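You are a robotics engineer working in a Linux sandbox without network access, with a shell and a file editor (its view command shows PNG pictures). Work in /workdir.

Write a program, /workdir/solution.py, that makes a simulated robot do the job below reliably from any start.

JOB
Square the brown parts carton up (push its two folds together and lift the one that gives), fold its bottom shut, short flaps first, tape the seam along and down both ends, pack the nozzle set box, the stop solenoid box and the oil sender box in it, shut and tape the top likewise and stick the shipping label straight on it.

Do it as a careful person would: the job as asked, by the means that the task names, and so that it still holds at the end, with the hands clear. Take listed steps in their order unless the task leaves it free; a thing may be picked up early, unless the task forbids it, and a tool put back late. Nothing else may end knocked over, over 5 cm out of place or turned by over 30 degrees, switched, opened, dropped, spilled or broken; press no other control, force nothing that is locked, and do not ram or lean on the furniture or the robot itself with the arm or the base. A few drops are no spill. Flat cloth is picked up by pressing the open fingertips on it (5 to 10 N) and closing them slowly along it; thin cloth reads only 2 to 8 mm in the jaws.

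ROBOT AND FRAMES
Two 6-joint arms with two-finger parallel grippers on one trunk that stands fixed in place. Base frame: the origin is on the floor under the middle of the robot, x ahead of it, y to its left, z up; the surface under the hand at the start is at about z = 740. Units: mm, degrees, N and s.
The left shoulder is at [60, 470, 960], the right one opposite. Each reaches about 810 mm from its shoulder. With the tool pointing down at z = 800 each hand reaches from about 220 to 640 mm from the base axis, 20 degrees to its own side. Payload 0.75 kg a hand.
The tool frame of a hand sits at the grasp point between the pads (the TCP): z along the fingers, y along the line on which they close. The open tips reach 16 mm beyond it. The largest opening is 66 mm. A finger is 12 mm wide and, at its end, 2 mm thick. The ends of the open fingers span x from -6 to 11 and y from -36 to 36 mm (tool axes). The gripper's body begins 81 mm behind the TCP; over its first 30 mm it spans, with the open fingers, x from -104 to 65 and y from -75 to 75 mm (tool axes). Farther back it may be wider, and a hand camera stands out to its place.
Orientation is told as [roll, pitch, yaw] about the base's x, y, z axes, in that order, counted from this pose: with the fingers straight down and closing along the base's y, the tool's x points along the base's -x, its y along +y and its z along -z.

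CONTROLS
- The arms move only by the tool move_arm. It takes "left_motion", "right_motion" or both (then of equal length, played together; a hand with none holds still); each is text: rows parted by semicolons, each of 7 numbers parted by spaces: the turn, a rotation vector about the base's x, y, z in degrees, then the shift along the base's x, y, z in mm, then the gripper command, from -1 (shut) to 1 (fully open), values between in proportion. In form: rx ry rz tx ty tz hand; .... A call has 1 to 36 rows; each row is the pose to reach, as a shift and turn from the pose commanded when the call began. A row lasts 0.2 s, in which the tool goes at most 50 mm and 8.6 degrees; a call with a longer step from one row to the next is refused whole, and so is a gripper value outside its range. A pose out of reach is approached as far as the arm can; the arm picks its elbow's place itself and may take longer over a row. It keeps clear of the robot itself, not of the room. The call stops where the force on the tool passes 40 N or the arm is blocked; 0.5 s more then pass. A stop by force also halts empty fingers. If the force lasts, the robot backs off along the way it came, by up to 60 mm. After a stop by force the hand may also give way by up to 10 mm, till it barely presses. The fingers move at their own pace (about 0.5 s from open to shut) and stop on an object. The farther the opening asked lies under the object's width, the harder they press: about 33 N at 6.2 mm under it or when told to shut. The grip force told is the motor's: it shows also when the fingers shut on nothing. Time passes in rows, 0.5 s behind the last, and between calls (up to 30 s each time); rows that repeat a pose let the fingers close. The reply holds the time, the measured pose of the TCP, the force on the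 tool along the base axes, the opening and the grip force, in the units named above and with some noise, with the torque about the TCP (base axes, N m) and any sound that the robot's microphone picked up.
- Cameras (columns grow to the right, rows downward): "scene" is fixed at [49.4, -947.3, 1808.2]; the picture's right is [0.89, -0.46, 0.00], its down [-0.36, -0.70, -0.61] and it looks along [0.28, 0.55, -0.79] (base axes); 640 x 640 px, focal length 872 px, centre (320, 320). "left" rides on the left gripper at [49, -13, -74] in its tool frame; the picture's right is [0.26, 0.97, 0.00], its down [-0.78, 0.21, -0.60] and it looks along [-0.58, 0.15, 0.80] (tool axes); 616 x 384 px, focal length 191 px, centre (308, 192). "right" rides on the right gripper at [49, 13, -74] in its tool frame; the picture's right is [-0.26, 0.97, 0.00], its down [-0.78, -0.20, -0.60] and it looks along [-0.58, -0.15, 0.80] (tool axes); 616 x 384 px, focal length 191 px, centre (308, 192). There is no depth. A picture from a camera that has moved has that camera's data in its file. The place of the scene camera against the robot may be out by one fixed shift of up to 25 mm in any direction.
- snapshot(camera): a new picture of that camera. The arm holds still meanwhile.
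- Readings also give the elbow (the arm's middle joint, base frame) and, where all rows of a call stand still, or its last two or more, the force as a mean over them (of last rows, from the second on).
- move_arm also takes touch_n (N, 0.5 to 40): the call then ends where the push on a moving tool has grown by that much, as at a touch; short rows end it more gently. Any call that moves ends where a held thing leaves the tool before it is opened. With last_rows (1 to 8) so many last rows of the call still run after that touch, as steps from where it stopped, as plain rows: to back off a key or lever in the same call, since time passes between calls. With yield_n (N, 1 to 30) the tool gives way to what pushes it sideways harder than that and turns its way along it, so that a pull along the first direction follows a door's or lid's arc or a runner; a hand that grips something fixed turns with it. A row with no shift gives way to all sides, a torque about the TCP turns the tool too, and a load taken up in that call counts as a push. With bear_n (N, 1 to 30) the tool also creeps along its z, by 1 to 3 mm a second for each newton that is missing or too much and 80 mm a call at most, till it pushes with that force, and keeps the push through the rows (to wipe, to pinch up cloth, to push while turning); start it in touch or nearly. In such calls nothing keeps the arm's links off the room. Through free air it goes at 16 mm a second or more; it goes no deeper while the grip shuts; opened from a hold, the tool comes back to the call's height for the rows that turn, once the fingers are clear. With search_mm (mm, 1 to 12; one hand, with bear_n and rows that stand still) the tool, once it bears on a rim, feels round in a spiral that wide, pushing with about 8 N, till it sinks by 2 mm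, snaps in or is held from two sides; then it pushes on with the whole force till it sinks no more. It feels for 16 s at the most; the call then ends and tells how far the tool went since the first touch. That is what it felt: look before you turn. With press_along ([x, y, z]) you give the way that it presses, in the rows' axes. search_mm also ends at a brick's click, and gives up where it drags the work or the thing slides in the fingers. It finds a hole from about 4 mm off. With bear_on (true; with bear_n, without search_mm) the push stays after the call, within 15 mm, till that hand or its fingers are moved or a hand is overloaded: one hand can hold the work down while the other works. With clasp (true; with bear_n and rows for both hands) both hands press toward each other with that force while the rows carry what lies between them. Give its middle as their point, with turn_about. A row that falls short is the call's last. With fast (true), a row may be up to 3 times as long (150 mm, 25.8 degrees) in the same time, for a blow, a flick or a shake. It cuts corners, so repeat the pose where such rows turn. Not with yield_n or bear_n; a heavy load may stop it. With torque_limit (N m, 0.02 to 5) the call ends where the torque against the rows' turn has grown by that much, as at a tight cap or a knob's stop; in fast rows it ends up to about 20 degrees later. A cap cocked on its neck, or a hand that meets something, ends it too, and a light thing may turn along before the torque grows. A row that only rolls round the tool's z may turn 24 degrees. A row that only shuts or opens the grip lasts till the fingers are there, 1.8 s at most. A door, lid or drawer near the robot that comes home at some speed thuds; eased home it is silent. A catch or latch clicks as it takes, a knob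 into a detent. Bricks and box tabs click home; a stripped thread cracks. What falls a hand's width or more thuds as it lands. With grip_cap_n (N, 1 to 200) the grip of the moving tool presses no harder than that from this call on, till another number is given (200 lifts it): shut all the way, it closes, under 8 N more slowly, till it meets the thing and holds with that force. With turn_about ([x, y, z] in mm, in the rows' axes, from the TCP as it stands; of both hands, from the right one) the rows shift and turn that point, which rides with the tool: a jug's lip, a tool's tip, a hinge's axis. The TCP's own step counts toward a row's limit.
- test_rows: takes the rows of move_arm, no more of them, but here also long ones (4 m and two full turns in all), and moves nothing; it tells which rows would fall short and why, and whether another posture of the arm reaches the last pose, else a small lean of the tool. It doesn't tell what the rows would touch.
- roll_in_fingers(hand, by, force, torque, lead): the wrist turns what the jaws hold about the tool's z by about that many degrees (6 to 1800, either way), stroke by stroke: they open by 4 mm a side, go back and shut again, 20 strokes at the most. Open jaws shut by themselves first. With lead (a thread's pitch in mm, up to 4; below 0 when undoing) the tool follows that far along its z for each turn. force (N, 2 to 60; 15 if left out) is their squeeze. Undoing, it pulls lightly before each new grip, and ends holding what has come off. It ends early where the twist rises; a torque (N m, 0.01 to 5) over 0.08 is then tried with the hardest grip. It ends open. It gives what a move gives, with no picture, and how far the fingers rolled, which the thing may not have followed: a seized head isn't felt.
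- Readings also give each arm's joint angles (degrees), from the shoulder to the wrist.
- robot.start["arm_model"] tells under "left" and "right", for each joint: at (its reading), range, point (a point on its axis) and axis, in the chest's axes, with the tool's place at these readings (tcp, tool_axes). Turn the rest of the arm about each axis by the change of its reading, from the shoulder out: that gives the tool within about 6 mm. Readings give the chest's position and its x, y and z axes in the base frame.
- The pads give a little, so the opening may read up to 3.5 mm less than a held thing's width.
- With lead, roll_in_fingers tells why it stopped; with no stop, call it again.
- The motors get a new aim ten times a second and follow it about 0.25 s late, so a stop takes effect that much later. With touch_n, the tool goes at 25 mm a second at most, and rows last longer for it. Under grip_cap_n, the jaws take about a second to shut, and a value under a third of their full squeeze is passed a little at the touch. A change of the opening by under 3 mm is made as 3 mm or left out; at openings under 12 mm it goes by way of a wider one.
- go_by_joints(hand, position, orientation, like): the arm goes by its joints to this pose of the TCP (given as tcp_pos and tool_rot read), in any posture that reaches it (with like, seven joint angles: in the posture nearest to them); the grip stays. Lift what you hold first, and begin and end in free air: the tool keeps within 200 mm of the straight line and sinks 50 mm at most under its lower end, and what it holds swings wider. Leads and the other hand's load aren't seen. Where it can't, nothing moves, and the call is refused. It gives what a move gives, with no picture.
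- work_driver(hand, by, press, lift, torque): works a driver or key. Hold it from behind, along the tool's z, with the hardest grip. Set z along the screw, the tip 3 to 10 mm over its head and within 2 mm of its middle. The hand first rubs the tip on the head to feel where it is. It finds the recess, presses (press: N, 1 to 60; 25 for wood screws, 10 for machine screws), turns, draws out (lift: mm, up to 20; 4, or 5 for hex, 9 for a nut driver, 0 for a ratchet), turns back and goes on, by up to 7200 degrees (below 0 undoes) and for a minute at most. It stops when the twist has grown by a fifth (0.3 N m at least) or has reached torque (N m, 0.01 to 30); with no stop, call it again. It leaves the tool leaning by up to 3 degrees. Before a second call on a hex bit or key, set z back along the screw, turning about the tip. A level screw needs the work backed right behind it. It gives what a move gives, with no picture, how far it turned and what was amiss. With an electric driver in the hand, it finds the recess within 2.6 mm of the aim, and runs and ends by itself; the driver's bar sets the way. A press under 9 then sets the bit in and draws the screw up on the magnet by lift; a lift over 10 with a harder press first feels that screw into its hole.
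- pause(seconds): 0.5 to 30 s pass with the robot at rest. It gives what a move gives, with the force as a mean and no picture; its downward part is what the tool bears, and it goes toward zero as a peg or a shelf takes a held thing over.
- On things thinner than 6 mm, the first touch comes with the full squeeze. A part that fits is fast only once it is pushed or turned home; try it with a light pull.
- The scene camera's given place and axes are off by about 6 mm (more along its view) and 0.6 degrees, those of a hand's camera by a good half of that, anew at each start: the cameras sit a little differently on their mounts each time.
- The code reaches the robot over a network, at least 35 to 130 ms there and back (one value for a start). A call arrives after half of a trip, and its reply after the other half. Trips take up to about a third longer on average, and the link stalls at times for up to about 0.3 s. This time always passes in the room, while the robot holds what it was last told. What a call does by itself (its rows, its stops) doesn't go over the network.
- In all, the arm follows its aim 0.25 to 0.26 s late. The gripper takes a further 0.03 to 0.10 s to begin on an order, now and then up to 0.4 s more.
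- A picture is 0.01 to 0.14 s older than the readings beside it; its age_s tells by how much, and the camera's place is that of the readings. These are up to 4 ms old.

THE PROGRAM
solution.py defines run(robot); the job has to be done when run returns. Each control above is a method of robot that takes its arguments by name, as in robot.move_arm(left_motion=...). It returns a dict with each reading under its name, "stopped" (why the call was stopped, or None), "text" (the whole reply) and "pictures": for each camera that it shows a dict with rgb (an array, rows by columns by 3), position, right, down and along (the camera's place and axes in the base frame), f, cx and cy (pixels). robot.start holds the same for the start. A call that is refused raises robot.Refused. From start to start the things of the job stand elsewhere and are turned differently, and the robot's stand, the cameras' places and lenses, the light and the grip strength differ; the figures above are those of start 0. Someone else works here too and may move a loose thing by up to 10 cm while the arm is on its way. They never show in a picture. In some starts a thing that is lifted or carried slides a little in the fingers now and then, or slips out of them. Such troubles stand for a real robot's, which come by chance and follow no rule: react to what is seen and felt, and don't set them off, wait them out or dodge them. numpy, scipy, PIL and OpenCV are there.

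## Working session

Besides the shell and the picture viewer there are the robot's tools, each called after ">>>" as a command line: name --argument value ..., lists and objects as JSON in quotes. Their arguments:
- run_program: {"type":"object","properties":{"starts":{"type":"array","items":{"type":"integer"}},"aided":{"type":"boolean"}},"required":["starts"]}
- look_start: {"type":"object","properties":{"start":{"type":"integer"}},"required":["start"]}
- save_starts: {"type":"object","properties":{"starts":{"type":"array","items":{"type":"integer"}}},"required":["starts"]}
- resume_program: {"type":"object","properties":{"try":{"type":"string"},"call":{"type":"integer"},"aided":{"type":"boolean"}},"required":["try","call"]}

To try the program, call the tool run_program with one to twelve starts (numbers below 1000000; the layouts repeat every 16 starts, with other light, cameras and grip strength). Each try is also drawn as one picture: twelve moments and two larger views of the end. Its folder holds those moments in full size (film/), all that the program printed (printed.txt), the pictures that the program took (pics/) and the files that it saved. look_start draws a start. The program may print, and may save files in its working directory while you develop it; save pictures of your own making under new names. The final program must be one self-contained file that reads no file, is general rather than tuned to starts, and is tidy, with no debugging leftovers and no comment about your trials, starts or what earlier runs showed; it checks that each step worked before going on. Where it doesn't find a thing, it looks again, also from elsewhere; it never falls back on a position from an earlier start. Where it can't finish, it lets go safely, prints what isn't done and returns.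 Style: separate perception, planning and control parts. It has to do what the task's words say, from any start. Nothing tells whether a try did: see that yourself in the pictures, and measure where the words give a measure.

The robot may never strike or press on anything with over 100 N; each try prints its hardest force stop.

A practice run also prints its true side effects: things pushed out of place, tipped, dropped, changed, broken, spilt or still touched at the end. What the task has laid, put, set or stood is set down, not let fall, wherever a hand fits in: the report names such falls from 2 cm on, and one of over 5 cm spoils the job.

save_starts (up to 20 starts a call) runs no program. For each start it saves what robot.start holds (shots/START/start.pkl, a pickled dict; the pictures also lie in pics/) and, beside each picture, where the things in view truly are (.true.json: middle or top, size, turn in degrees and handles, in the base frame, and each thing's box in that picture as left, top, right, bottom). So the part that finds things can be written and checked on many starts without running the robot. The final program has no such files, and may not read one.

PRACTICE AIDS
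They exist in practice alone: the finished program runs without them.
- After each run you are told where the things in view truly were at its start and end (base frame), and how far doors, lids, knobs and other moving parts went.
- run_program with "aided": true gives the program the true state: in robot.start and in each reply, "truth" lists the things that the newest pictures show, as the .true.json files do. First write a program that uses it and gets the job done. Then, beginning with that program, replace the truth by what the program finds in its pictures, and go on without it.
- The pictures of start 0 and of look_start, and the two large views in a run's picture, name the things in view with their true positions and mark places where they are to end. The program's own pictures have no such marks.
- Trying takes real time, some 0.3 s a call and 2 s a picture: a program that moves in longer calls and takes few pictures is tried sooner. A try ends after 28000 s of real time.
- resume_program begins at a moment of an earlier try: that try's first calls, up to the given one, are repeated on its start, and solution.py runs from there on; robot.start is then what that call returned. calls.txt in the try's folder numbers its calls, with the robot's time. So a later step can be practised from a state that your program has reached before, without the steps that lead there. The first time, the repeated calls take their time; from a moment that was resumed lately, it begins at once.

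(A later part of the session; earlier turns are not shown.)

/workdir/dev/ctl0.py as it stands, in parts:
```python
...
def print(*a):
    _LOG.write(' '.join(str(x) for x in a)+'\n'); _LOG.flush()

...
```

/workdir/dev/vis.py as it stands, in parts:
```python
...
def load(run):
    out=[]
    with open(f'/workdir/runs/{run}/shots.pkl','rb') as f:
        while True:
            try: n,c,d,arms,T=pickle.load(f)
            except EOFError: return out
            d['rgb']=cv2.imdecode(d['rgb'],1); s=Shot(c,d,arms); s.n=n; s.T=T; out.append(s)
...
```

>>> run_program --starts '[2000,2001,2002,2003,2004,2005]'

```text
start 2000: the program ran to its end; ended at 903 s after 551 calls; force stops 0; side effects: none; picture: runs/184_start2000/film.png
truly, at the start (base frame, mm): brown parts carton middle [366.0, -256.0, 742.0], turned -79.0 degrees; nozzle set box middle [282.0, 13.0, 756.0], turned -82.0 degrees; brown parts carton inside top [322.0, -265.0, 813.0], turned -79.0 degrees; stop solenoid box middle [376.0, 9.0, 762.0], turned -95.0 degrees; oil sender box middle [370.0, 155.0, 760.0], turned -25.0 degrees; shipping label middle [541.0, 13.0, 815.0], turned -116.0 degrees; brown parts carton back wall middle [392.0, -394.0, 751.0], turned to 178.0 degrees (shut 90.0, open 0.0); brown parts carton back top flap middle [477.0, -378.0, 751.0], turned to 0.0 degrees (shut 90.0, open 0.0); brown parts carton right wall middle [397.0, -424.0, 744.0], turned to 2.0 degrees (shut 90.0, open 0.0); brown parts carton right top flap middle [478.0, -408.0, 744.0], turned to -0.0 degrees (shut 90.0, open 0.0); brown parts carton back bottom flap middle [307.0, -410.0, 751.0], turned to 0.0 degrees (shut 90.0, open 0.0); brown parts carton right bottom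 flap middle [316.0, -439.0, 744.0], turned to -0.0 degrees (shut 90.0, open 0.0); blue tape gun middle [451.0, -584.0, 769.0], turned -2.0 degrees; brown parts carton front top flap middle [451.0, -240.0, 742.0], turned to 0.0 degrees (shut 90.0, open 0.0); brown parts carton left wall middle [360.0, -227.0, 748.0], turned to 2.0 degrees (shut 90.0, open 0.0); brown parts carton left top flap middle [441.0, -211.0, 748.0], turned to 0.0 degrees (shut 90.0, open 0.0)
truly, at the end (base frame, mm): brown parts carton middle [383.0, -10.0, 792.0], turned -21.0 degrees; shipping label middle [373.0, -48.0, 845.0], turned -111.0 degrees; brown parts carton back top flap middle [349.0, -113.0, 843.0], turned to 90.0 degrees (shut 90.0, open 0.0); brown parts carton back wall middle [336.0, -146.0, 792.0], turned to 92.4 degrees (shut 90.0, open 0.0); blue tape gun middle [468.0, -586.0, 769.0], turned -3.0 degrees; brown parts carton right top flap middle [421.0, -103.0, 839.0], turned to 90.0 degrees (shut 90.0, open 0.0); brown parts carton left top flap middle [298.0, -53.0, 839.0], turned to 90.0 degrees (shut 90.0, open 0.0); brown parts carton right wall middle [454.0, -115.0, 792.0], turned to 87.6 degrees (shut 90.0, open 0.0); brown parts carton front top flap middle [370.0, -43.0, 843.0], turned to 90.3 degrees (shut 90.0, open 0.0); brown parts carton left wall middle [265.0, -41.0, 792.0], turned to 87.6 degrees (shut 90.0, open 0.0)
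truly, parts that move: brown parts carton back wall turns from 90 (shut) to 0 (open) degrees: 178 at the start, 45 to 178 on the way, 92.4 at the end; brown parts carton back top flap turns from 90 (shut) to 0 (open) degrees: 0 at the start, -113.6 to 90.3 on the way, 90 at the end; brown parts carton right wall turns from 90 (shut) to 0 (open) degrees: 2 at the start, 2 to 135 on the way, 87.6 at the end; brown parts carton right top flap turns from 90 (shut) to 0 (open) degrees: -0 at the start, -0 to 130.3 on the way, 90 at the end; brown parts carton back bottom flap turns from 90 (shut) to 0 (open) degrees: 0 at the start, 0 to 90.6 on the way, 90 at the end; brown parts carton right bottom flap turns from 90 (shut) to 0 (open) degrees: -0 at the start, -0 to 172 on the way, 89.7 at the end; brown parts carton front top flap turns from 90 (shut) to 0 (open) degrees: 0 at the start, -114 to 90.4 on the way, 90.3 at the end; brown parts carton left wall turns from 90 (shut) to 0 (open) degrees: 2 at the start, 2 to 135 on the way, 87.6 at the end
The carton is packed, taped and labelled.

start 2001: the program ran to its end; ended at 993 s after 580 calls; force stops 0; side effects: none; picture: runs/184_start2001/film.png
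truly, at the start (base frame, mm): brown parts carton middle [470.0, -94.0, 742.0], turned -68.0 degrees; nozzle set box middle [361.0, 281.0, 756.0], turned -170.0 degrees; brown parts carton inside top [429.0, -111.0, 813.0], turned -68.0 degrees; stop solenoid box middle [346.0, 110.0, 762.0], turned -40.0 degrees; oil sender box middle [544.0, 86.0, 760.0], turned -159.0 degrees; shipping label middle [517.0, 198.0, 815.0], turned -91.0 degrees; brown parts carton left bottom flap middle [382.0, -97.0, 748.0], turned to 0.0 degrees (shut 90.0, open 0.0); brown parts carton front bottom flap middle [390.0, -127.0, 742.0], turned to 0.0 degrees (shut 90.0, open 0.0); brown parts carton left wall middle [459.0, -66.0, 748.0], turned to 2.0 degrees (shut 90.0, open 0.0); brown parts carton back bottom flap middle [443.0, -256.0, 751.0], turned to 0.0 degrees (shut 90.0, open 0.0); brown parts carton right bottom flap middle [458.0, -283.0, 744.0], turned to -0.0 degrees (shut 90.0, open 0.0); brown parts carton back wall middle [523.0, -223.0, 751.0], turned to 178.0 degrees (shut 90.0, open 0.0); label feeder middle [550.0, 197.0, 777.0], turned -91.0 degrees; brown parts carton left top flap middle [535.0, -35.0, 748.0], turned to 0.0 degrees (shut 90.0, open 0.0); brown parts carton right wall middle [535.0, -251.0, 744.0], turned to 2.0 degrees (shut 90.0, open 0.0); brown parts carton front top flap middle [550.0, -61.0, 742.0], turned to 0.0 degrees (shut 90.0, open 0.0)
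truly, at the end (base frame, mm): brown parts carton middle [378.0, 4.0, 792.0], turned -19.0 degrees; shipping label middle [374.0, -31.0, 845.0], turned -110.0 degrees; brown parts carton back top flap middle [349.0, -100.0, 843.0], turned to 89.9 degrees (shut 90.0, open 0.0); brown parts carton back wall middle [337.0, -134.0, 792.0], turned to 92.7 degrees (shut 90.0, open 0.0); blue tape gun middle [520.0, -519.0, 769.0], turned -19.0 degrees; brown parts carton right top flap middle [420.0, -88.0, 839.0], turned to 90.0 degrees (shut 90.0, open 0.0); label feeder middle [550.0, 197.0, 777.0], turned -91.0 degrees; brown parts carton left top flap middle [296.0, -41.0, 839.0], turned to 90.0 degrees (shut 90.0, open 0.0); brown parts carton right wall middle [454.0, -98.0, 792.0], turned to 87.3 degrees (shut 90.0, open 0.0); brown parts carton front top flap middle [367.0, -30.0, 843.0], turned to 90.3 degrees (shut 90.0, open 0.0); brown parts carton back bottom flap middle [349.0, -100.0, 742.0], turned to 90.0 degrees (shut 90.0, open 0.0); brown parts carton left wall middle [262.0, -31.0, 792.0], turned to 87.3 degrees (shut 90.0, open 0.0)
truly, parts that move: brown parts carton left bottom flap turns from 90 (shut) to 0 (open) degrees: 0 at the start, 0 to 172 on the way, 89.7 at the end; brown parts carton front bottom flap turns from 90 (shut) to 0 (open) degrees: 0 at the start, -1.5 to 90.5 on the way, 90.1 at the end; brown parts carton left wall turns from 90 (shut) to 0 (open) degrees: 2 at the start, 2 to 135 on the way, 87.3 at the end; brown parts carton back bottom flap turns from 90 (shut) to 0 (open) degrees: 0 at the start, -1.5 to 90.6 on the way, 90 at the end; brown parts carton right bottom flap turns from 90 (shut) to 0 (open) degrees: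 -0 at the start, -0 to 172 on the way, 89.7 at the end; brown parts carton back wall turns from 90 (shut) to 0 (open) degrees: 178 at the start, 45 to 178 on the way, 92.7 at the end; brown parts carton left top flap turns from 90 (shut) to 0 (open) degrees: 0 at the start, 0 to 131.3 on the way, 90 at the end; brown parts carton right wall turns from 90 (shut) to 0 (open) degrees: 2 at the start, 2 to 135 on the way, 87.3 at the end
The carton is packed, taped and labelled.

start 2002: the program ran to its end; ended at 942 s after 554 calls; force stops 0; side effects: none; picture: runs/184_start2002/film.png
truly, at the start (base frame, mm): brown parts carton middle [390.0, -64.0, 742.0], turned -94.0 degrees; nozzle set box middle [224.0, 260.0, 756.0], turned 66.0 degrees; brown parts carton inside top [346.0, -60.0, 813.0], turned -94.0 degrees; stop solenoid box middle [317.0, 104.0, 762.0], turned -113.0 degrees; oil sender box middle [335.0, 281.0, 760.0], turned -20.0 degrees; shipping label middle [449.0, 228.0, 815.0], turned -58.0 degrees; label feeder middle [477.0, 245.0, 777.0], turned -58.0 degrees; brown parts carton front bottom flap middle [304.0, -57.0, 742.0], turned to 0.0 degrees (shut 90.0, open 0.0); brown parts carton left bottom flap middle [310.0, -28.0, 748.0], turned to 0.0 degrees (shut 90.0, open 0.0); brown parts carton back bottom flap middle [294.0, -197.0, 751.0], turned to 0.0 degrees (shut 90.0, open 0.0); brown parts carton left wall middle [393.0, -34.0, 748.0], turned to 2.0 degrees (shut 90.0, open 0.0); brown parts carton back wall middle [380.0, -203.0, 751.0], turned to 178.0 degrees (shut 90.0, open 0.0); brown parts carton left top flap middle [475.0, -39.0, 748.0], turned to 0.0 degrees (shut 90.0, open 0.0); brown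 parts carton front top flap middle [476.0, -70.0, 742.0], turned to 0.0 degrees (shut 90.0, open 0.0); brown parts carton back top flap middle [467.0, -209.0, 751.0], turned to 0.0 degrees (shut 90.0, open 0.0); leaflet middle [701.0, -273.0, 873.0], turned -88.0 degrees
truly, at the end (base frame, mm): brown parts carton middle [381.0, -7.0, 792.0], turned -20.0 degrees; shipping label middle [371.0, -42.0, 845.0], turned -110.0 degrees; blue tape gun middle [413.0, -511.0, 769.0], turned 28.0 degrees; label feeder middle [477.0, 245.0, 777.0], turned -58.0 degrees; brown parts carton back top flap middle [349.0, -110.0, 843.0], turned to 89.9 degrees (shut 90.0, open 0.0); brown parts carton back wall middle [336.0, -144.0, 792.0], turned to 91.9 degrees (shut 90.0, open 0.0); brown parts carton right top flap middle [421.0, -99.0, 839.0], turned to 90.0 degrees (shut 90.0, open 0.0); brown parts carton left top flap middle [297.0, -52.0, 839.0], turned to 90.0 degrees (shut 90.0, open 0.0); brown parts carton right wall middle [455.0, -110.0, 792.0], turned to 88.1 degrees (shut 90.0, open 0.0); brown parts carton back bottom flap middle [349.0, -110.0, 742.0], turned to 90.0 degrees (shut 90.0, open 0.0); brown parts carton front top flap middle [369.0, -41.0, 843.0], turned to 90.3 degrees (shut 90.0, open 0.0); brown parts carton left wall middle [263.0, -41.0, 792.0], turned to 88.1 degrees (shut 90.0, open 0.0)
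truly, parts that move: brown parts carton front bottom flap turns from 90 (shut) to 0 (open) degrees: 0 at the start, -0.2 to 90.5 on the way, 90.1 at the end; brown parts carton left bottom flap turns from 90 (shut) to 0 (open) degrees: 0 at the start, 0 to 172 on the way, 89.9 at the end; brown parts carton back bottom flap turns from 90 (shut) to 0 (open) degrees: 0 at the start, -0.2 to 90.5 on the way, 90 at the end; brown parts carton left wall turns from 90 (shut) to 0 (open) degrees: 2 at the start, 2 to 135 on the way, 88.1 at the end; brown parts carton back wall turns from 90 (shut) to 0 (open) degrees: 178 at the start, 45 to 178 on the way, 91.9 at the end; brown parts carton left top flap turns from 90 (shut) to 0 (open) degrees: 0 at the start, 0 to 129.8 on the way, 90 at the end; brown parts carton front top flap turns from 90 (shut) to 0 (open) degrees: 0 at the start, -111.6 to 90.7 on the way, 90.3 at the end; brown parts carton back top flap turns from 90 (shut) to 0 (open) degrees: 0 at the start, -116.8 to 90.3 on the way, 89.9 at the end
The carton is packed, taped and labelled.

start 2003: the program ran to its end; ended at 885 s after 535 calls; force stops 0; side effects: none; picture: runs/184_start2003/film.png
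truly, at the start (base frame, mm): brown parts carton middle [437.0, -37.0, 742.0], turned -67.0 degrees; nozzle set box middle [332.0, 293.0, 756.0], turned 116.0 degrees; brown parts carton inside top [396.0, -55.0, 813.0], turned -67.0 degrees; stop solenoid box middle [436.0, 281.0, 762.0], turned -118.0 degrees; oil sender box middle [577.0, 84.0, 760.0], turned 177.0 degrees; shipping label middle [570.0, 246.0, 815.0], turned -113.0 degrees; brown parts carton left bottom flap middle [349.0, -42.0, 748.0], turned to 0.0 degrees (shut 90.0, open 0.0); brown parts carton front bottom flap middle [357.0, -72.0, 742.0], turned to 0.0 degrees (shut 90.0, open 0.0); brown parts carton left wall middle [425.0, -10.0, 748.0], turned to 2.0 degrees (shut 90.0, open 0.0); brown parts carton back bottom flap middle [413.0, -200.0, 751.0], turned to 0.0 degrees (shut 90.0, open 0.0); brown parts carton back wall middle [492.0, -166.0, 751.0], turned to 178.0 degrees (shut 90.0, open 0.0); brown parts carton left top flap middle [500.0, 23.0, 748.0], turned to 0.0 degrees (shut 90.0, open 0.0); brown parts carton right bottom flap middle [429.0, -226.0, 744.0], turned to -0.0 degrees (shut 90.0, open 0.0); brown parts carton front top flap middle [516.0, -3.0, 742.0], turned to 0.0 degrees (shut 90.0, open 0.0); brown parts carton right wall middle [504.0, -193.0, 744.0], turned to 2.0 degrees (shut 90.0, open 0.0); label feeder middle [601.0, 233.0, 777.0], turned -113.0 degrees
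truly, at the end (base frame, mm): brown parts carton middle [392.0, 4.0, 792.0], turned -20.0 degrees; shipping label middle [382.0, -32.0, 845.0], turned -111.0 degrees; blue tape gun middle [451.0, -393.0, 769.0], turned -6.0 degrees; brown parts carton back top flap middle [360.0, -99.0, 843.0], turned to 90.0 degrees (shut 90.0, open 0.0); brown parts carton back wall middle [348.0, -133.0, 792.0], turned to 92.1 degrees (shut 90.0, open 0.0); brown parts carton right top flap middle [432.0, -88.0, 839.0], turned to 90.0 degrees (shut 90.0, open 0.0); brown parts carton left top flap middle [308.0, -41.0, 839.0], turned to 90.0 degrees (shut 90.0, open 0.0); label feeder middle [601.0, 233.0, 777.0], turned -113.0 degrees; brown parts carton front top flap middle [380.0, -29.0, 843.0], turned to 90.3 degrees (shut 90.0, open 0.0); brown parts carton right wall middle [466.0, -99.0, 792.0], turned to 87.9 degrees (shut 90.0, open 0.0)
truly, parts that move: brown parts carton left bottom flap turns from 90 (shut) to 0 (open) degrees: 0 at the start, 0 to 172 on the way, 89.7 at the end; brown parts carton front bottom flap turns from 90 (shut) to 0 (open) degrees: 0 at the start, 0 to 90.6 on the way, 90.1 at the end; brown parts carton left wall turns from 90 (shut) to 0 (open) degrees: 2 at the start, 2 to 135 on the way, 87.9 at the end; brown parts carton back bottom flap turns from 90 (shut) to 0 (open) degrees: 0 at the start, 0 to 90.5 on the way, 90.1 at the end; brown parts carton back wall turns from 90 (shut) to 0 (open) degrees: 178 at the start, 45 to 178 on the way, 92.1 at the end; brown parts carton left top flap turns from 90 (shut) to 0 (open) degrees: 0 at the start, 0 to 134.9 on the way, 90 at the end; brown parts carton right bottom flap turns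 from 90 (shut) to 0 (open) degrees: -0 at the start, -0 to 172 on the way, 89.7 at the end; brown parts carton front top flap turns from 90 (shut) to 0 (open) degrees: 0 at the start, -114.2 to 90.7 on the way, 90.3 at the end
The carton is packed, taped and labelled.

start 2004: the program ran to its end; ended at 887 s after 545 calls; force stops 0; side effects: none; picture: runs/184_start2004/film.png
truly, at the start (base frame, mm): nozzle set box middle [404.0, 92.0, 756.0], turned 170.0 degrees; brown parts carton inside top [418.0, -213.0, 813.0], turned 12.0 degrees; stop solenoid box middle [458.0, 175.0, 762.0], turned 10.0 degrees; oil sender box middle [361.0, 333.0, 760.0], turned -40.0 degrees; shipping label middle [583.0, 225.0, 815.0], turned -80.0 degrees; brown parts carton left wall middle [380.0, -175.0, 748.0], turned to 2.0 degrees (shut 90.0, open 0.0); brown parts carton left top flap middle [363.0, -94.0, 748.0], turned to 0.0 degrees (shut 90.0, open 0.0); brown parts carton front top flap middle [392.0, -84.0, 742.0], turned to 0.0 degrees (shut 90.0, open 0.0); brown parts carton left bottom flap middle [397.0, -256.0, 748.0], turned to 0.0 degrees (shut 90.0, open 0.0); brown parts carton front bottom flap middle [427.0, -253.0, 742.0], turned to 0.0 degrees (shut 90.0, open 0.0); brown parts carton back wall middle [546.0, -140.0, 751.0], turned to 178.0 degrees (shut 90.0, open 0.0); brown parts carton back top flap middle [528.0, -56.0, 751.0], turned to 0.0 degrees (shut 90.0, open 0.0); brown parts carton back bottom flap middle [564.0, -225.0, 751.0], turned to 0.0 degrees (shut 90.0, open 0.0); brown parts carton right top flap middle [559.0, -53.0, 744.0], turned to -0.0 degrees (shut 90.0, open 0.0); blue tape gun middle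 [498.0, -456.0, 769.0], turned -12.0 degrees
truly, at the end (base frame, mm): brown parts carton middle [396.0, 3.0, 792.0], turned -23.0 degrees; shipping label middle [381.0, -30.0, 845.0], turned -113.0 degrees; blue tape gun middle [514.0, -455.0, 769.0], turned -13.0 degrees; brown parts carton back top flap middle [359.0, -98.0, 843.0], turned to 89.9 degrees (shut 90.0, open 0.0); brown parts carton back wall middle [345.0, -131.0, 792.0], turned to 92.5 degrees (shut 90.0, open 0.0); brown parts carton right top flap middle [431.0, -91.0, 839.0], turned to 90.0 degrees (shut 90.0, open 0.0); brown parts carton right wall middle [464.0, -104.0, 792.0], turned to 87.5 degrees (shut 90.0, open 0.0); brown parts carton left top flap middle [310.0, -36.0, 839.0], turned to 90.0 degrees (shut 90.0, open 0.0); brown parts carton front top flap middle [382.0, -30.0, 843.0], turned to 90.3 degrees (shut 90.0, open 0.0); label feeder middle [615.0, 231.0, 777.0], turned -80.0 degrees; brown parts carton left wall middle [277.0, -24.0, 792.0], turned to 87.5 degrees (shut 90.0, open 0.0)
truly, parts that move: brown parts carton left wall turns from 90 (shut) to 0 (open) degrees: 2 at the start, 2 to 135 on the way, 87.5 at the end; brown parts carton left top flap turns from 90 (shut) to 0 (open) degrees: 0 at the start, 0 to 131.2 on the way, 90 at the end; brown parts carton front top flap turns from 90 (shut) to 0 (open) degrees: 0 at the start, -117.1 to 90.7 on the way, 90.3 at the end; brown parts carton left bottom flap turns from 90 (shut) to 0 (open) degrees: 0 at the start, 0 to 172 on the way, 89.7 at the end; brown parts carton front bottom flap turns from 90 (shut) to 0 (open) degrees: 0 at the start, 0 to 90.5 on the way, 90 at the end; brown parts carton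 back wall turns from 90 (shut) to 0 (open) degrees: 178 at the start, 45 to 178 on the way, 92.5 at the end; brown parts carton back top flap turns from 90 (shut) to 0 (open) degrees: 0 at the start, -116.1 to 90.3 on the way, 89.9 at the end; brown parts carton back bottom flap turns from 90 (shut) to 0 (open) degrees: 0 at the start, 0 to 90.5 on the way, 90 at the end
The carton is packed, taped and labelled.

start 2005: the program ran to its end; ended at 919 s after 570 calls; force stops 0; side effects: none; picture: runs/184_start2005/film.png
truly, at the start (base frame, mm): brown parts carton middle [382.0, -45.0, 742.0], turned -88.0 degrees; nozzle set box middle [345.0, 104.0, 756.0], turned -179.0 degrees; brown parts carton inside top [338.0, -47.0, 813.0], turned -88.0 degrees; stop solenoid box middle [615.0, 76.0, 762.0], turned -102.0 degrees; oil sender box middle [303.0, 340.0, 760.0], turned 41.0 degrees; shipping label middle [485.0, 244.0, 815.0], turned -80.0 degrees; brown parts carton left wall middle [381.0, -15.0, 748.0], turned to 2.0 degrees (shut 90.0, open 0.0); brown parts carton left bottom flap middle [299.0, -18.0, 748.0], turned to 0.0 degrees (shut 90.0, open 0.0); brown parts carton front bottom flap middle [296.0, -48.0, 742.0], turned to 0.0 degrees (shut 90.0, open 0.0); brown parts carton back wall middle [388.0, -185.0, 751.0], turned to 178.0 degrees (shut 90.0, open 0.0); brown parts carton back bottom flap middle [301.0, -188.0, 751.0], turned to 0.0 degrees (shut 90.0, open 0.0); brown parts carton left top flap middle [464.0, -12.0, 748.0], turned to 0.0 degrees (shut 90.0, open 0.0); brown parts carton front top flap middle [469.0, -42.0, 742.0], turned to 0.0 degrees (shut 90.0, open 0.0); brown parts carton back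 top flap middle [474.0, -182.0, 751.0], turned to 0.0 degrees (shut 90.0, open 0.0); label feeder middle [517.0, 250.0, 777.0], turned -80.0 degrees; blue tape gun middle [450.0, -396.0, 769.0], turned -1.0 degrees
truly, at the end (base frame, mm): brown parts carton middle [382.0, 0.0, 792.0], turned -19.0 degrees; shipping label middle [373.0, -36.0, 845.0], turned -110.0 degrees; blue tape gun middle [466.0, -399.0, 769.0], turned -3.0 degrees; label feeder middle [517.0, 250.0, 777.0], turned -80.0 degrees; brown parts carton back top flap middle [352.0, -104.0, 843.0], turned to 89.9 degrees (shut 90.0, open 0.0); brown parts carton back wall middle [340.0, -138.0, 792.0], turned to 92.7 degrees (shut 90.0, open 0.0); brown parts carton right top flap middle [423.0, -93.0, 839.0], turned to 90.0 degrees (shut 90.0, open 0.0); brown parts carton left top flap middle [299.0, -46.0, 839.0], turned to 90.0 degrees (shut 90.0, open 0.0); brown parts carton right wall middle [457.0, -103.0, 792.0], turned to 87.3 degrees (shut 90.0, open 0.0); brown parts carton front top flap middle [370.0, -34.0, 843.0], turned to 90.3 degrees (shut 90.0, open 0.0); brown parts carton left wall middle [265.0, -35.0, 792.0], turned to 87.3 degrees (shut 90.0, open 0.0)
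truly, parts that move: brown parts carton left wall turns from 90 (shut) to 0 (open) degrees: 2 at the start, 2 to 135 on the way, 87.3 at the end; brown parts carton left bottom flap turns from 90 (shut) to 0 (open) degrees: 0 at the start, 0 to 172 on the way, 89.7 at the end; brown parts carton front bottom flap turns from 90 (shut) to 0 (open) degrees: 0 at the start, 0 to 90.5 on the way, 90.1 at the end; brown parts carton back wall turns from 90 (shut) to 0 (open) degrees: 178 at the start, 45 to 178 on the way, 92.7 at the end; brown parts carton back bottom flap turns from 90 (shut) to 0 (open) degrees: 0 at the start, 0 to 90.5 on the way, 90 at the end; brown parts carton left top flap turns from 90 (shut) to 0 (open) degrees: 0 at the start, 0 to 136.6 on the way, 90 at the end; brown parts carton front top flap turns from 90 (shut) to 0 (open) degrees: 0 at the start, -117.9 to 90.6 on the way, 90.3 at the end; brown parts carton back top flap turns from 90 (shut) to 0 (open) degrees: 0 at the start, -113 to 90.3 on the way, 89.9 at the end
The carton is packed, taped and labelled.
```

View /workdir/runs/184_start2000/film.png

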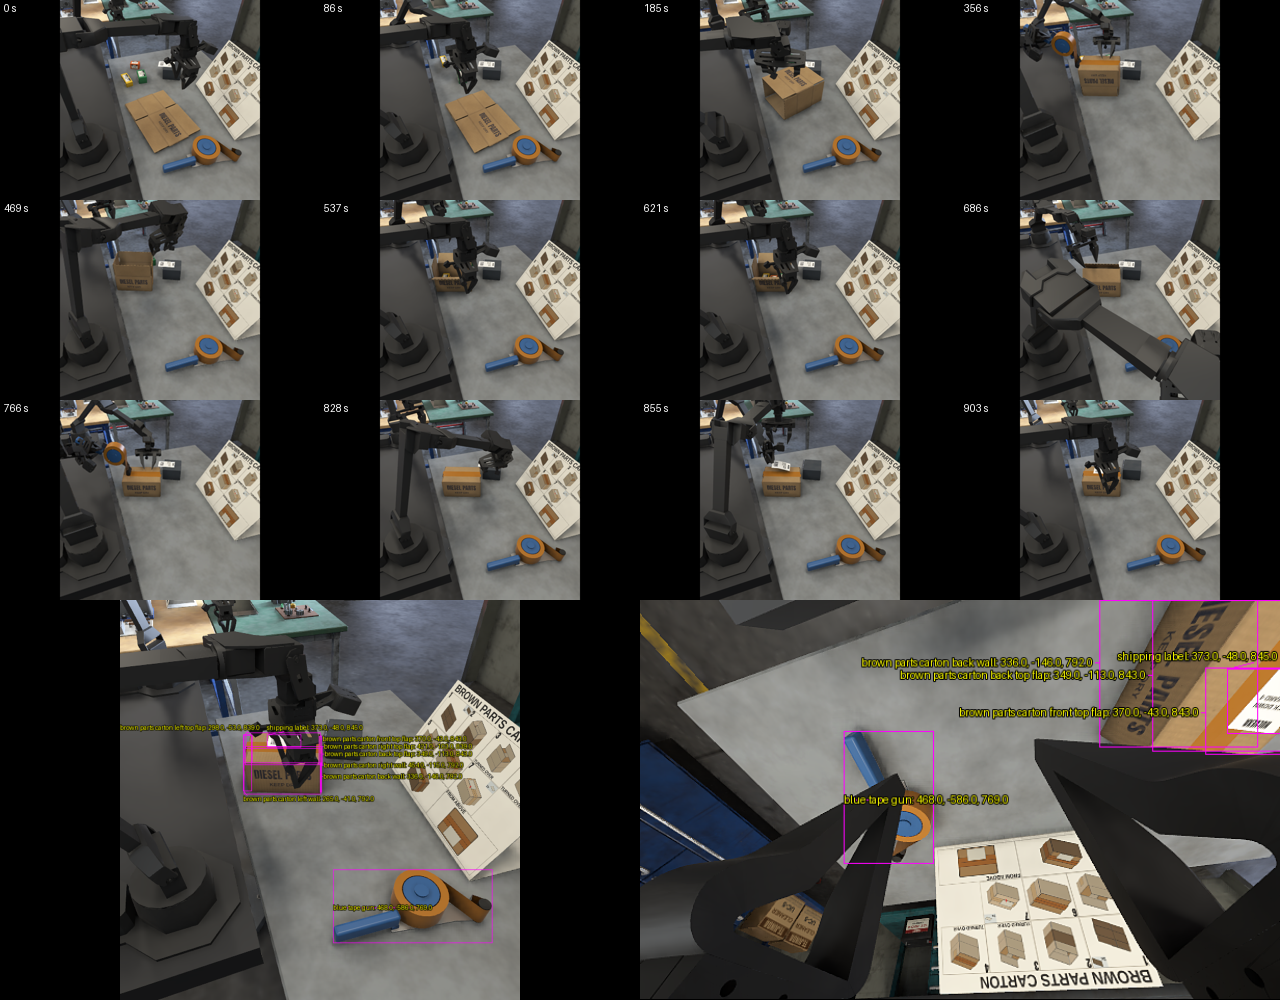

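```bash
cd /workdir && cp solution.py dev/final_184.py && ls runs/184_start2000 runs/184_start2000/film && ls runs/184_start2000/pics | tail -30 && cat dev/tape_view.py | head -60
```

```text
runs/184_start2000:
calls.txt
film
film.png
pics
printed.txt
solution.py

runs/184_start2000/film:
00_0s.png
01_86s.png
02_185s.png
03_356s.png
04_469s.png
05_537s.png
06_621s.png
07_686s.png
08_766s.png
09_828s.png
10_855s.png
11_903s.png
532_right.json
532_right.png
533_scene.json
533_scene.png
547_right.json
547_right.png
548_scene.json
548_scene.png
550_right.json
550_right.png
551_scene.json
551_scene.png
577_left.json
577_left.png
578_right.json
578_right.png
579_scene.json
579_scene.png
581_left.json
581_left.png
582_right.json
582_right.png
583_scene.json
583_scene.png
585_left.json
585_left.png
586_right.json
586_right.png
587_scene.json
587_scene.png
exec(open('/workdir/dev/vis.py').read())
def unrolled(P,m,face):
    if face==0: u,v=np.meshgrid(np.linspace(-104,104,312),np.linspace(80,-80,240)); pts=np.stack([u.ravel(),v.ravel(),0*u.ravel()],1); n=Z
    else:
        u,v=np.meshgrid(np.linspace(0,80,120)[::face],np.linspace(80,-80,240)); pts=np.stack([np.full(u.size,face*104.),v.ravel(),-u.ravel()],1); n=face*X
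    q=unit(m.local(P.position)-pts.mean(0))@n
    px=P.project(m.place(pts))
    return q*P.shows(m.place(pts[::97])).mean(),cv2.remap(P.rgb[:,:,::-1].clip(0,255).astype(np.uint8),px[:,0].reshape(u.shape).astype(np.float32),px[:,1].reshape(u.shape).astype(np.float32),cv2.INTER_CUBIC)
def strip(run,S,k,n,st,top):
    w=ck(run,k); m=on_bench(st,top); Ps=[w.eyes.picture(s) for s in S if n-11<s.n<=n]
    return np.hstack([max((unrolled(P,m,f) for P in Ps),key=lambda o:o[0])[1] for f in (-1,0,1)])
```

```bash
cd /workdir && head -5 runs/184_start2000/calls.txt | cut -c1-200; ls runs/184_start2000/pics/*.png | wc -l; ls runs/184_start2000/pics/*.png | sed 's/.*\///; s/.png//' | tr '\n' ' '; echo; cat runs/184_start2000/pics/585_left.json; grep -n "def tape_views" -A14 src/plan.py; grep -n "def inside_view" -A8 src/plan.py
```

```text
1 1.6 s move_arm
2 1.6 s snapshot
3 1.7 s snapshot
4 1.8 s snapshot
5 3.0 s move_arm
158
000_left 000_right 000_scene 002_left 003_right 004_scene 006_left 007_right 009_left 010_right 013_left 014_right 016_left 017_right 018_scene 020_left 021_right 025_left 026_scene 040_left 041_right 042_scene 046_left 047_scene 063_left 064_right 065_scene 069_left 070_scene 087_left 088_right 089_scene 093_left 094_right 095_scene 105_left 106_right 107_scene 110_left 111_right 112_scene 122_left 123_right 124_scene 127_left 128_right 129_scene 149_left 150_right 151_scene 168_left 169_right 170_scene 182_left 183_right 184_scene 193_left 194_right 195_scene 197_left 198_right 199_scene 202_right 203_scene 213_left 214_scene 220_left 222_scene 273_left 274_right 275_scene 277_left 278_right 279_scene 282_left 283_right 284_scene 301_left 302_right 303_scene 317_left 318_right 319_scene 328_left 329_right 330_scene 332_left 333_right 334_scene 337_left 338_scene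 353_left 354_right 355_scene 357_left 358_scene 360_left 361_right 362_scene 365_left 366_scene 384_left 385_right 386_scene 388_left 389_scene 391_left 392_right 393_scene 396_left 397_scene 413_left 414_right 415_scene 417_left 418_scene 430_left 431_right 432_scene 443_left 444_right 445_scene 447_left 448_right 449_scene 452_right 453_scene 463_left 464_scene 470_left 471_scene 513_left 514_right 515_scene 517_left 518_right 519_scene 522_left 523_right 524_scene 527_left 528_right 529_scene 532_right 533_scene 547_right 548_scene 550_right 551_scene 577_left 578_right 579_scene 581_left 582_right 583_scene 585_left 586_right 587_scene 
{"position": [255.4, -76.0, 1014.0], "right": [0.7679, 0.6187, -0.1662], "down": [0.3926, -0.2493, 0.8853], "along": [0.5063, -0.745, -0.4343], "f": 191.3, "cx": 308.0, "cy": 192.0, "age_s": 0.031}521:def tape_views(mouth):
522-    """Pairs of poses from which both ends of the carton and its seam are seen."""
523-    near_end, far_end = mouth.at(-HALF_LENGTH, 0, -40), mouth.at(HALF_LENGTH, 0, -40)
524-    return [dict(left=viewpoint("left", near_end, -60, 25, 370), right=viewpoint("right", far_end, 95, 35, 260)),
525-            dict(left=viewpoint("left", near_end, -20, 35, 260), right=viewpoint("right", far_end, 115, 40, 300))]
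526-
527-
528-# ======================================================================================
529-# Planning: turning the carton over, and packing it
530-# ======================================================================================
531-
532-def clasper(bench, hand, along, height, gap, turned):
533-    """A shut hand, nearly level, on its own side wall. Both roll together to turn the carton end over end."""
534-    side = -MIRROR[hand]
535-    R = tool_axes(-side * bench.y * cos(5) - Z * sin(5), side * bench.x)
576:def inside_view(mouth):
577-    return viewpoint("left", mouth.at(0, 0, -60), mouth.yaw - 90, -8, 330)
578-
579-
580-def standing_obstacle(pose):
581-    return Obstacle(pose, (-106, 106), (-140, 140), UPTURNED_TOP)
582-
583-
584-# ======================================================================================
```

```bash
cd /workdir && cat > dev/sheet.py <<'EOF'
import sys,glob,os,json,numpy as np,cv2
def groups(d):
    fs=sorted(glob.glob(d+'/pics/*.png'),key=lambda f:int(os.path.basename(f).split('_')[0]))
    G=[];cur={}
    for f in fs:
        cam=os.path.basename(f)[:-4].split('_')[1]
        if cam in cur: G.append(cur);cur={}
        cur[cam]=f
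        if cam=='scene': G.append(cur);cur={}
    return G
def J(f): return json.load(open(f[:-4]+'.json'))
def crop(f,w=300,h=230,sc=1.0):
    im=cv2.imread(f); j=J(f)
    # centre on the carton: the point of the table region that the camera sees there
    P=np.array(TARGET)-j['position']; u=j['cx']+j['f']*(P@j['right'])/(P@j['along']); v=j['cy']+j['f']*(P@j['down'])/(P@j['along'])
    M=np.array([[sc,0,w/2-sc*u],[0,sc,h/2-sc*v]]); o=cv2.warpAffine(im,M,(w,h),flags=cv2.INTER_CUBIC)
    cv2.putText(o,os.path.basename(f)[:-4],(3,12),0,0.45,(0,255,255),1); return o
rows=[]
for d in sys.argv[1:]:
    G=groups(d); keys=[''.join(sorted(k[0] for k in g)) for g in G]
    show=[i for i in range(len(G)-1) if keys[i]=='ls' and keys[i+1]=='ls' and keys[i-1]=='rs']
    out=[]
    firsts=[]
    for i in show:
        k=i+2
        firsts.append(k)
    print(d,'tapings',len(show),[os.path.basename(G[i]['left']) for i in show])
    def tape(i):
        # the tape views have the left camera low and far behind the near end
        c=[k for k in range(i+2,min(i+9,len(G))) if keys[k]=='lrs']
        return G[c[2]] if len(c)>2 else G[c[-1]]
    inside=[i for i in range(show[-1]) if keys[i]=='ls' and i not in show and i-1 not in show][-1]
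    bot=[i for i in show if i<inside][-1]
    for g,z in ((tape(bot),850),(tape(show[-1]),810)):
        TARGET=(375,-35,z); out+=[crop(g['left'],215,190,1.3),crop(g['right'],215,190,1.0)]
    TARGET=(372,-30,800); out+=[crop(G[inside]['left'],215,190,1.5)]
    TARGET=(375,-35,845); out+=[crop(G[-1]['right'],215,190,1.2)]
    r=np.hstack(out); cv2.putText(r,d.split('start')[1],(3,184),0,0.5,(255,255,255),2); rows.append(r)
cv2.imwrite('/tmp/m.png',np.vstack(rows))
EOF
python dev/sheet.py runs/184_start200{0,1,2,3,4,5}
```

```text
runs/184_start2000 tapings 2 ['213_left.png', '463_left.png']
runs/184_start2001 tapings 2 ['238_left.png', '484_left.png']
runs/184_start2002 tapings 2 ['187_left.png', '458_left.png']
runs/184_start2003 tapings 2 ['160_left.png', '441_left.png']
runs/184_start2004 tapings 2 ['209_left.png', '457_left.png']
runs/184_start2005 tapings 2 ['194_left.png', '449_left.png']
```

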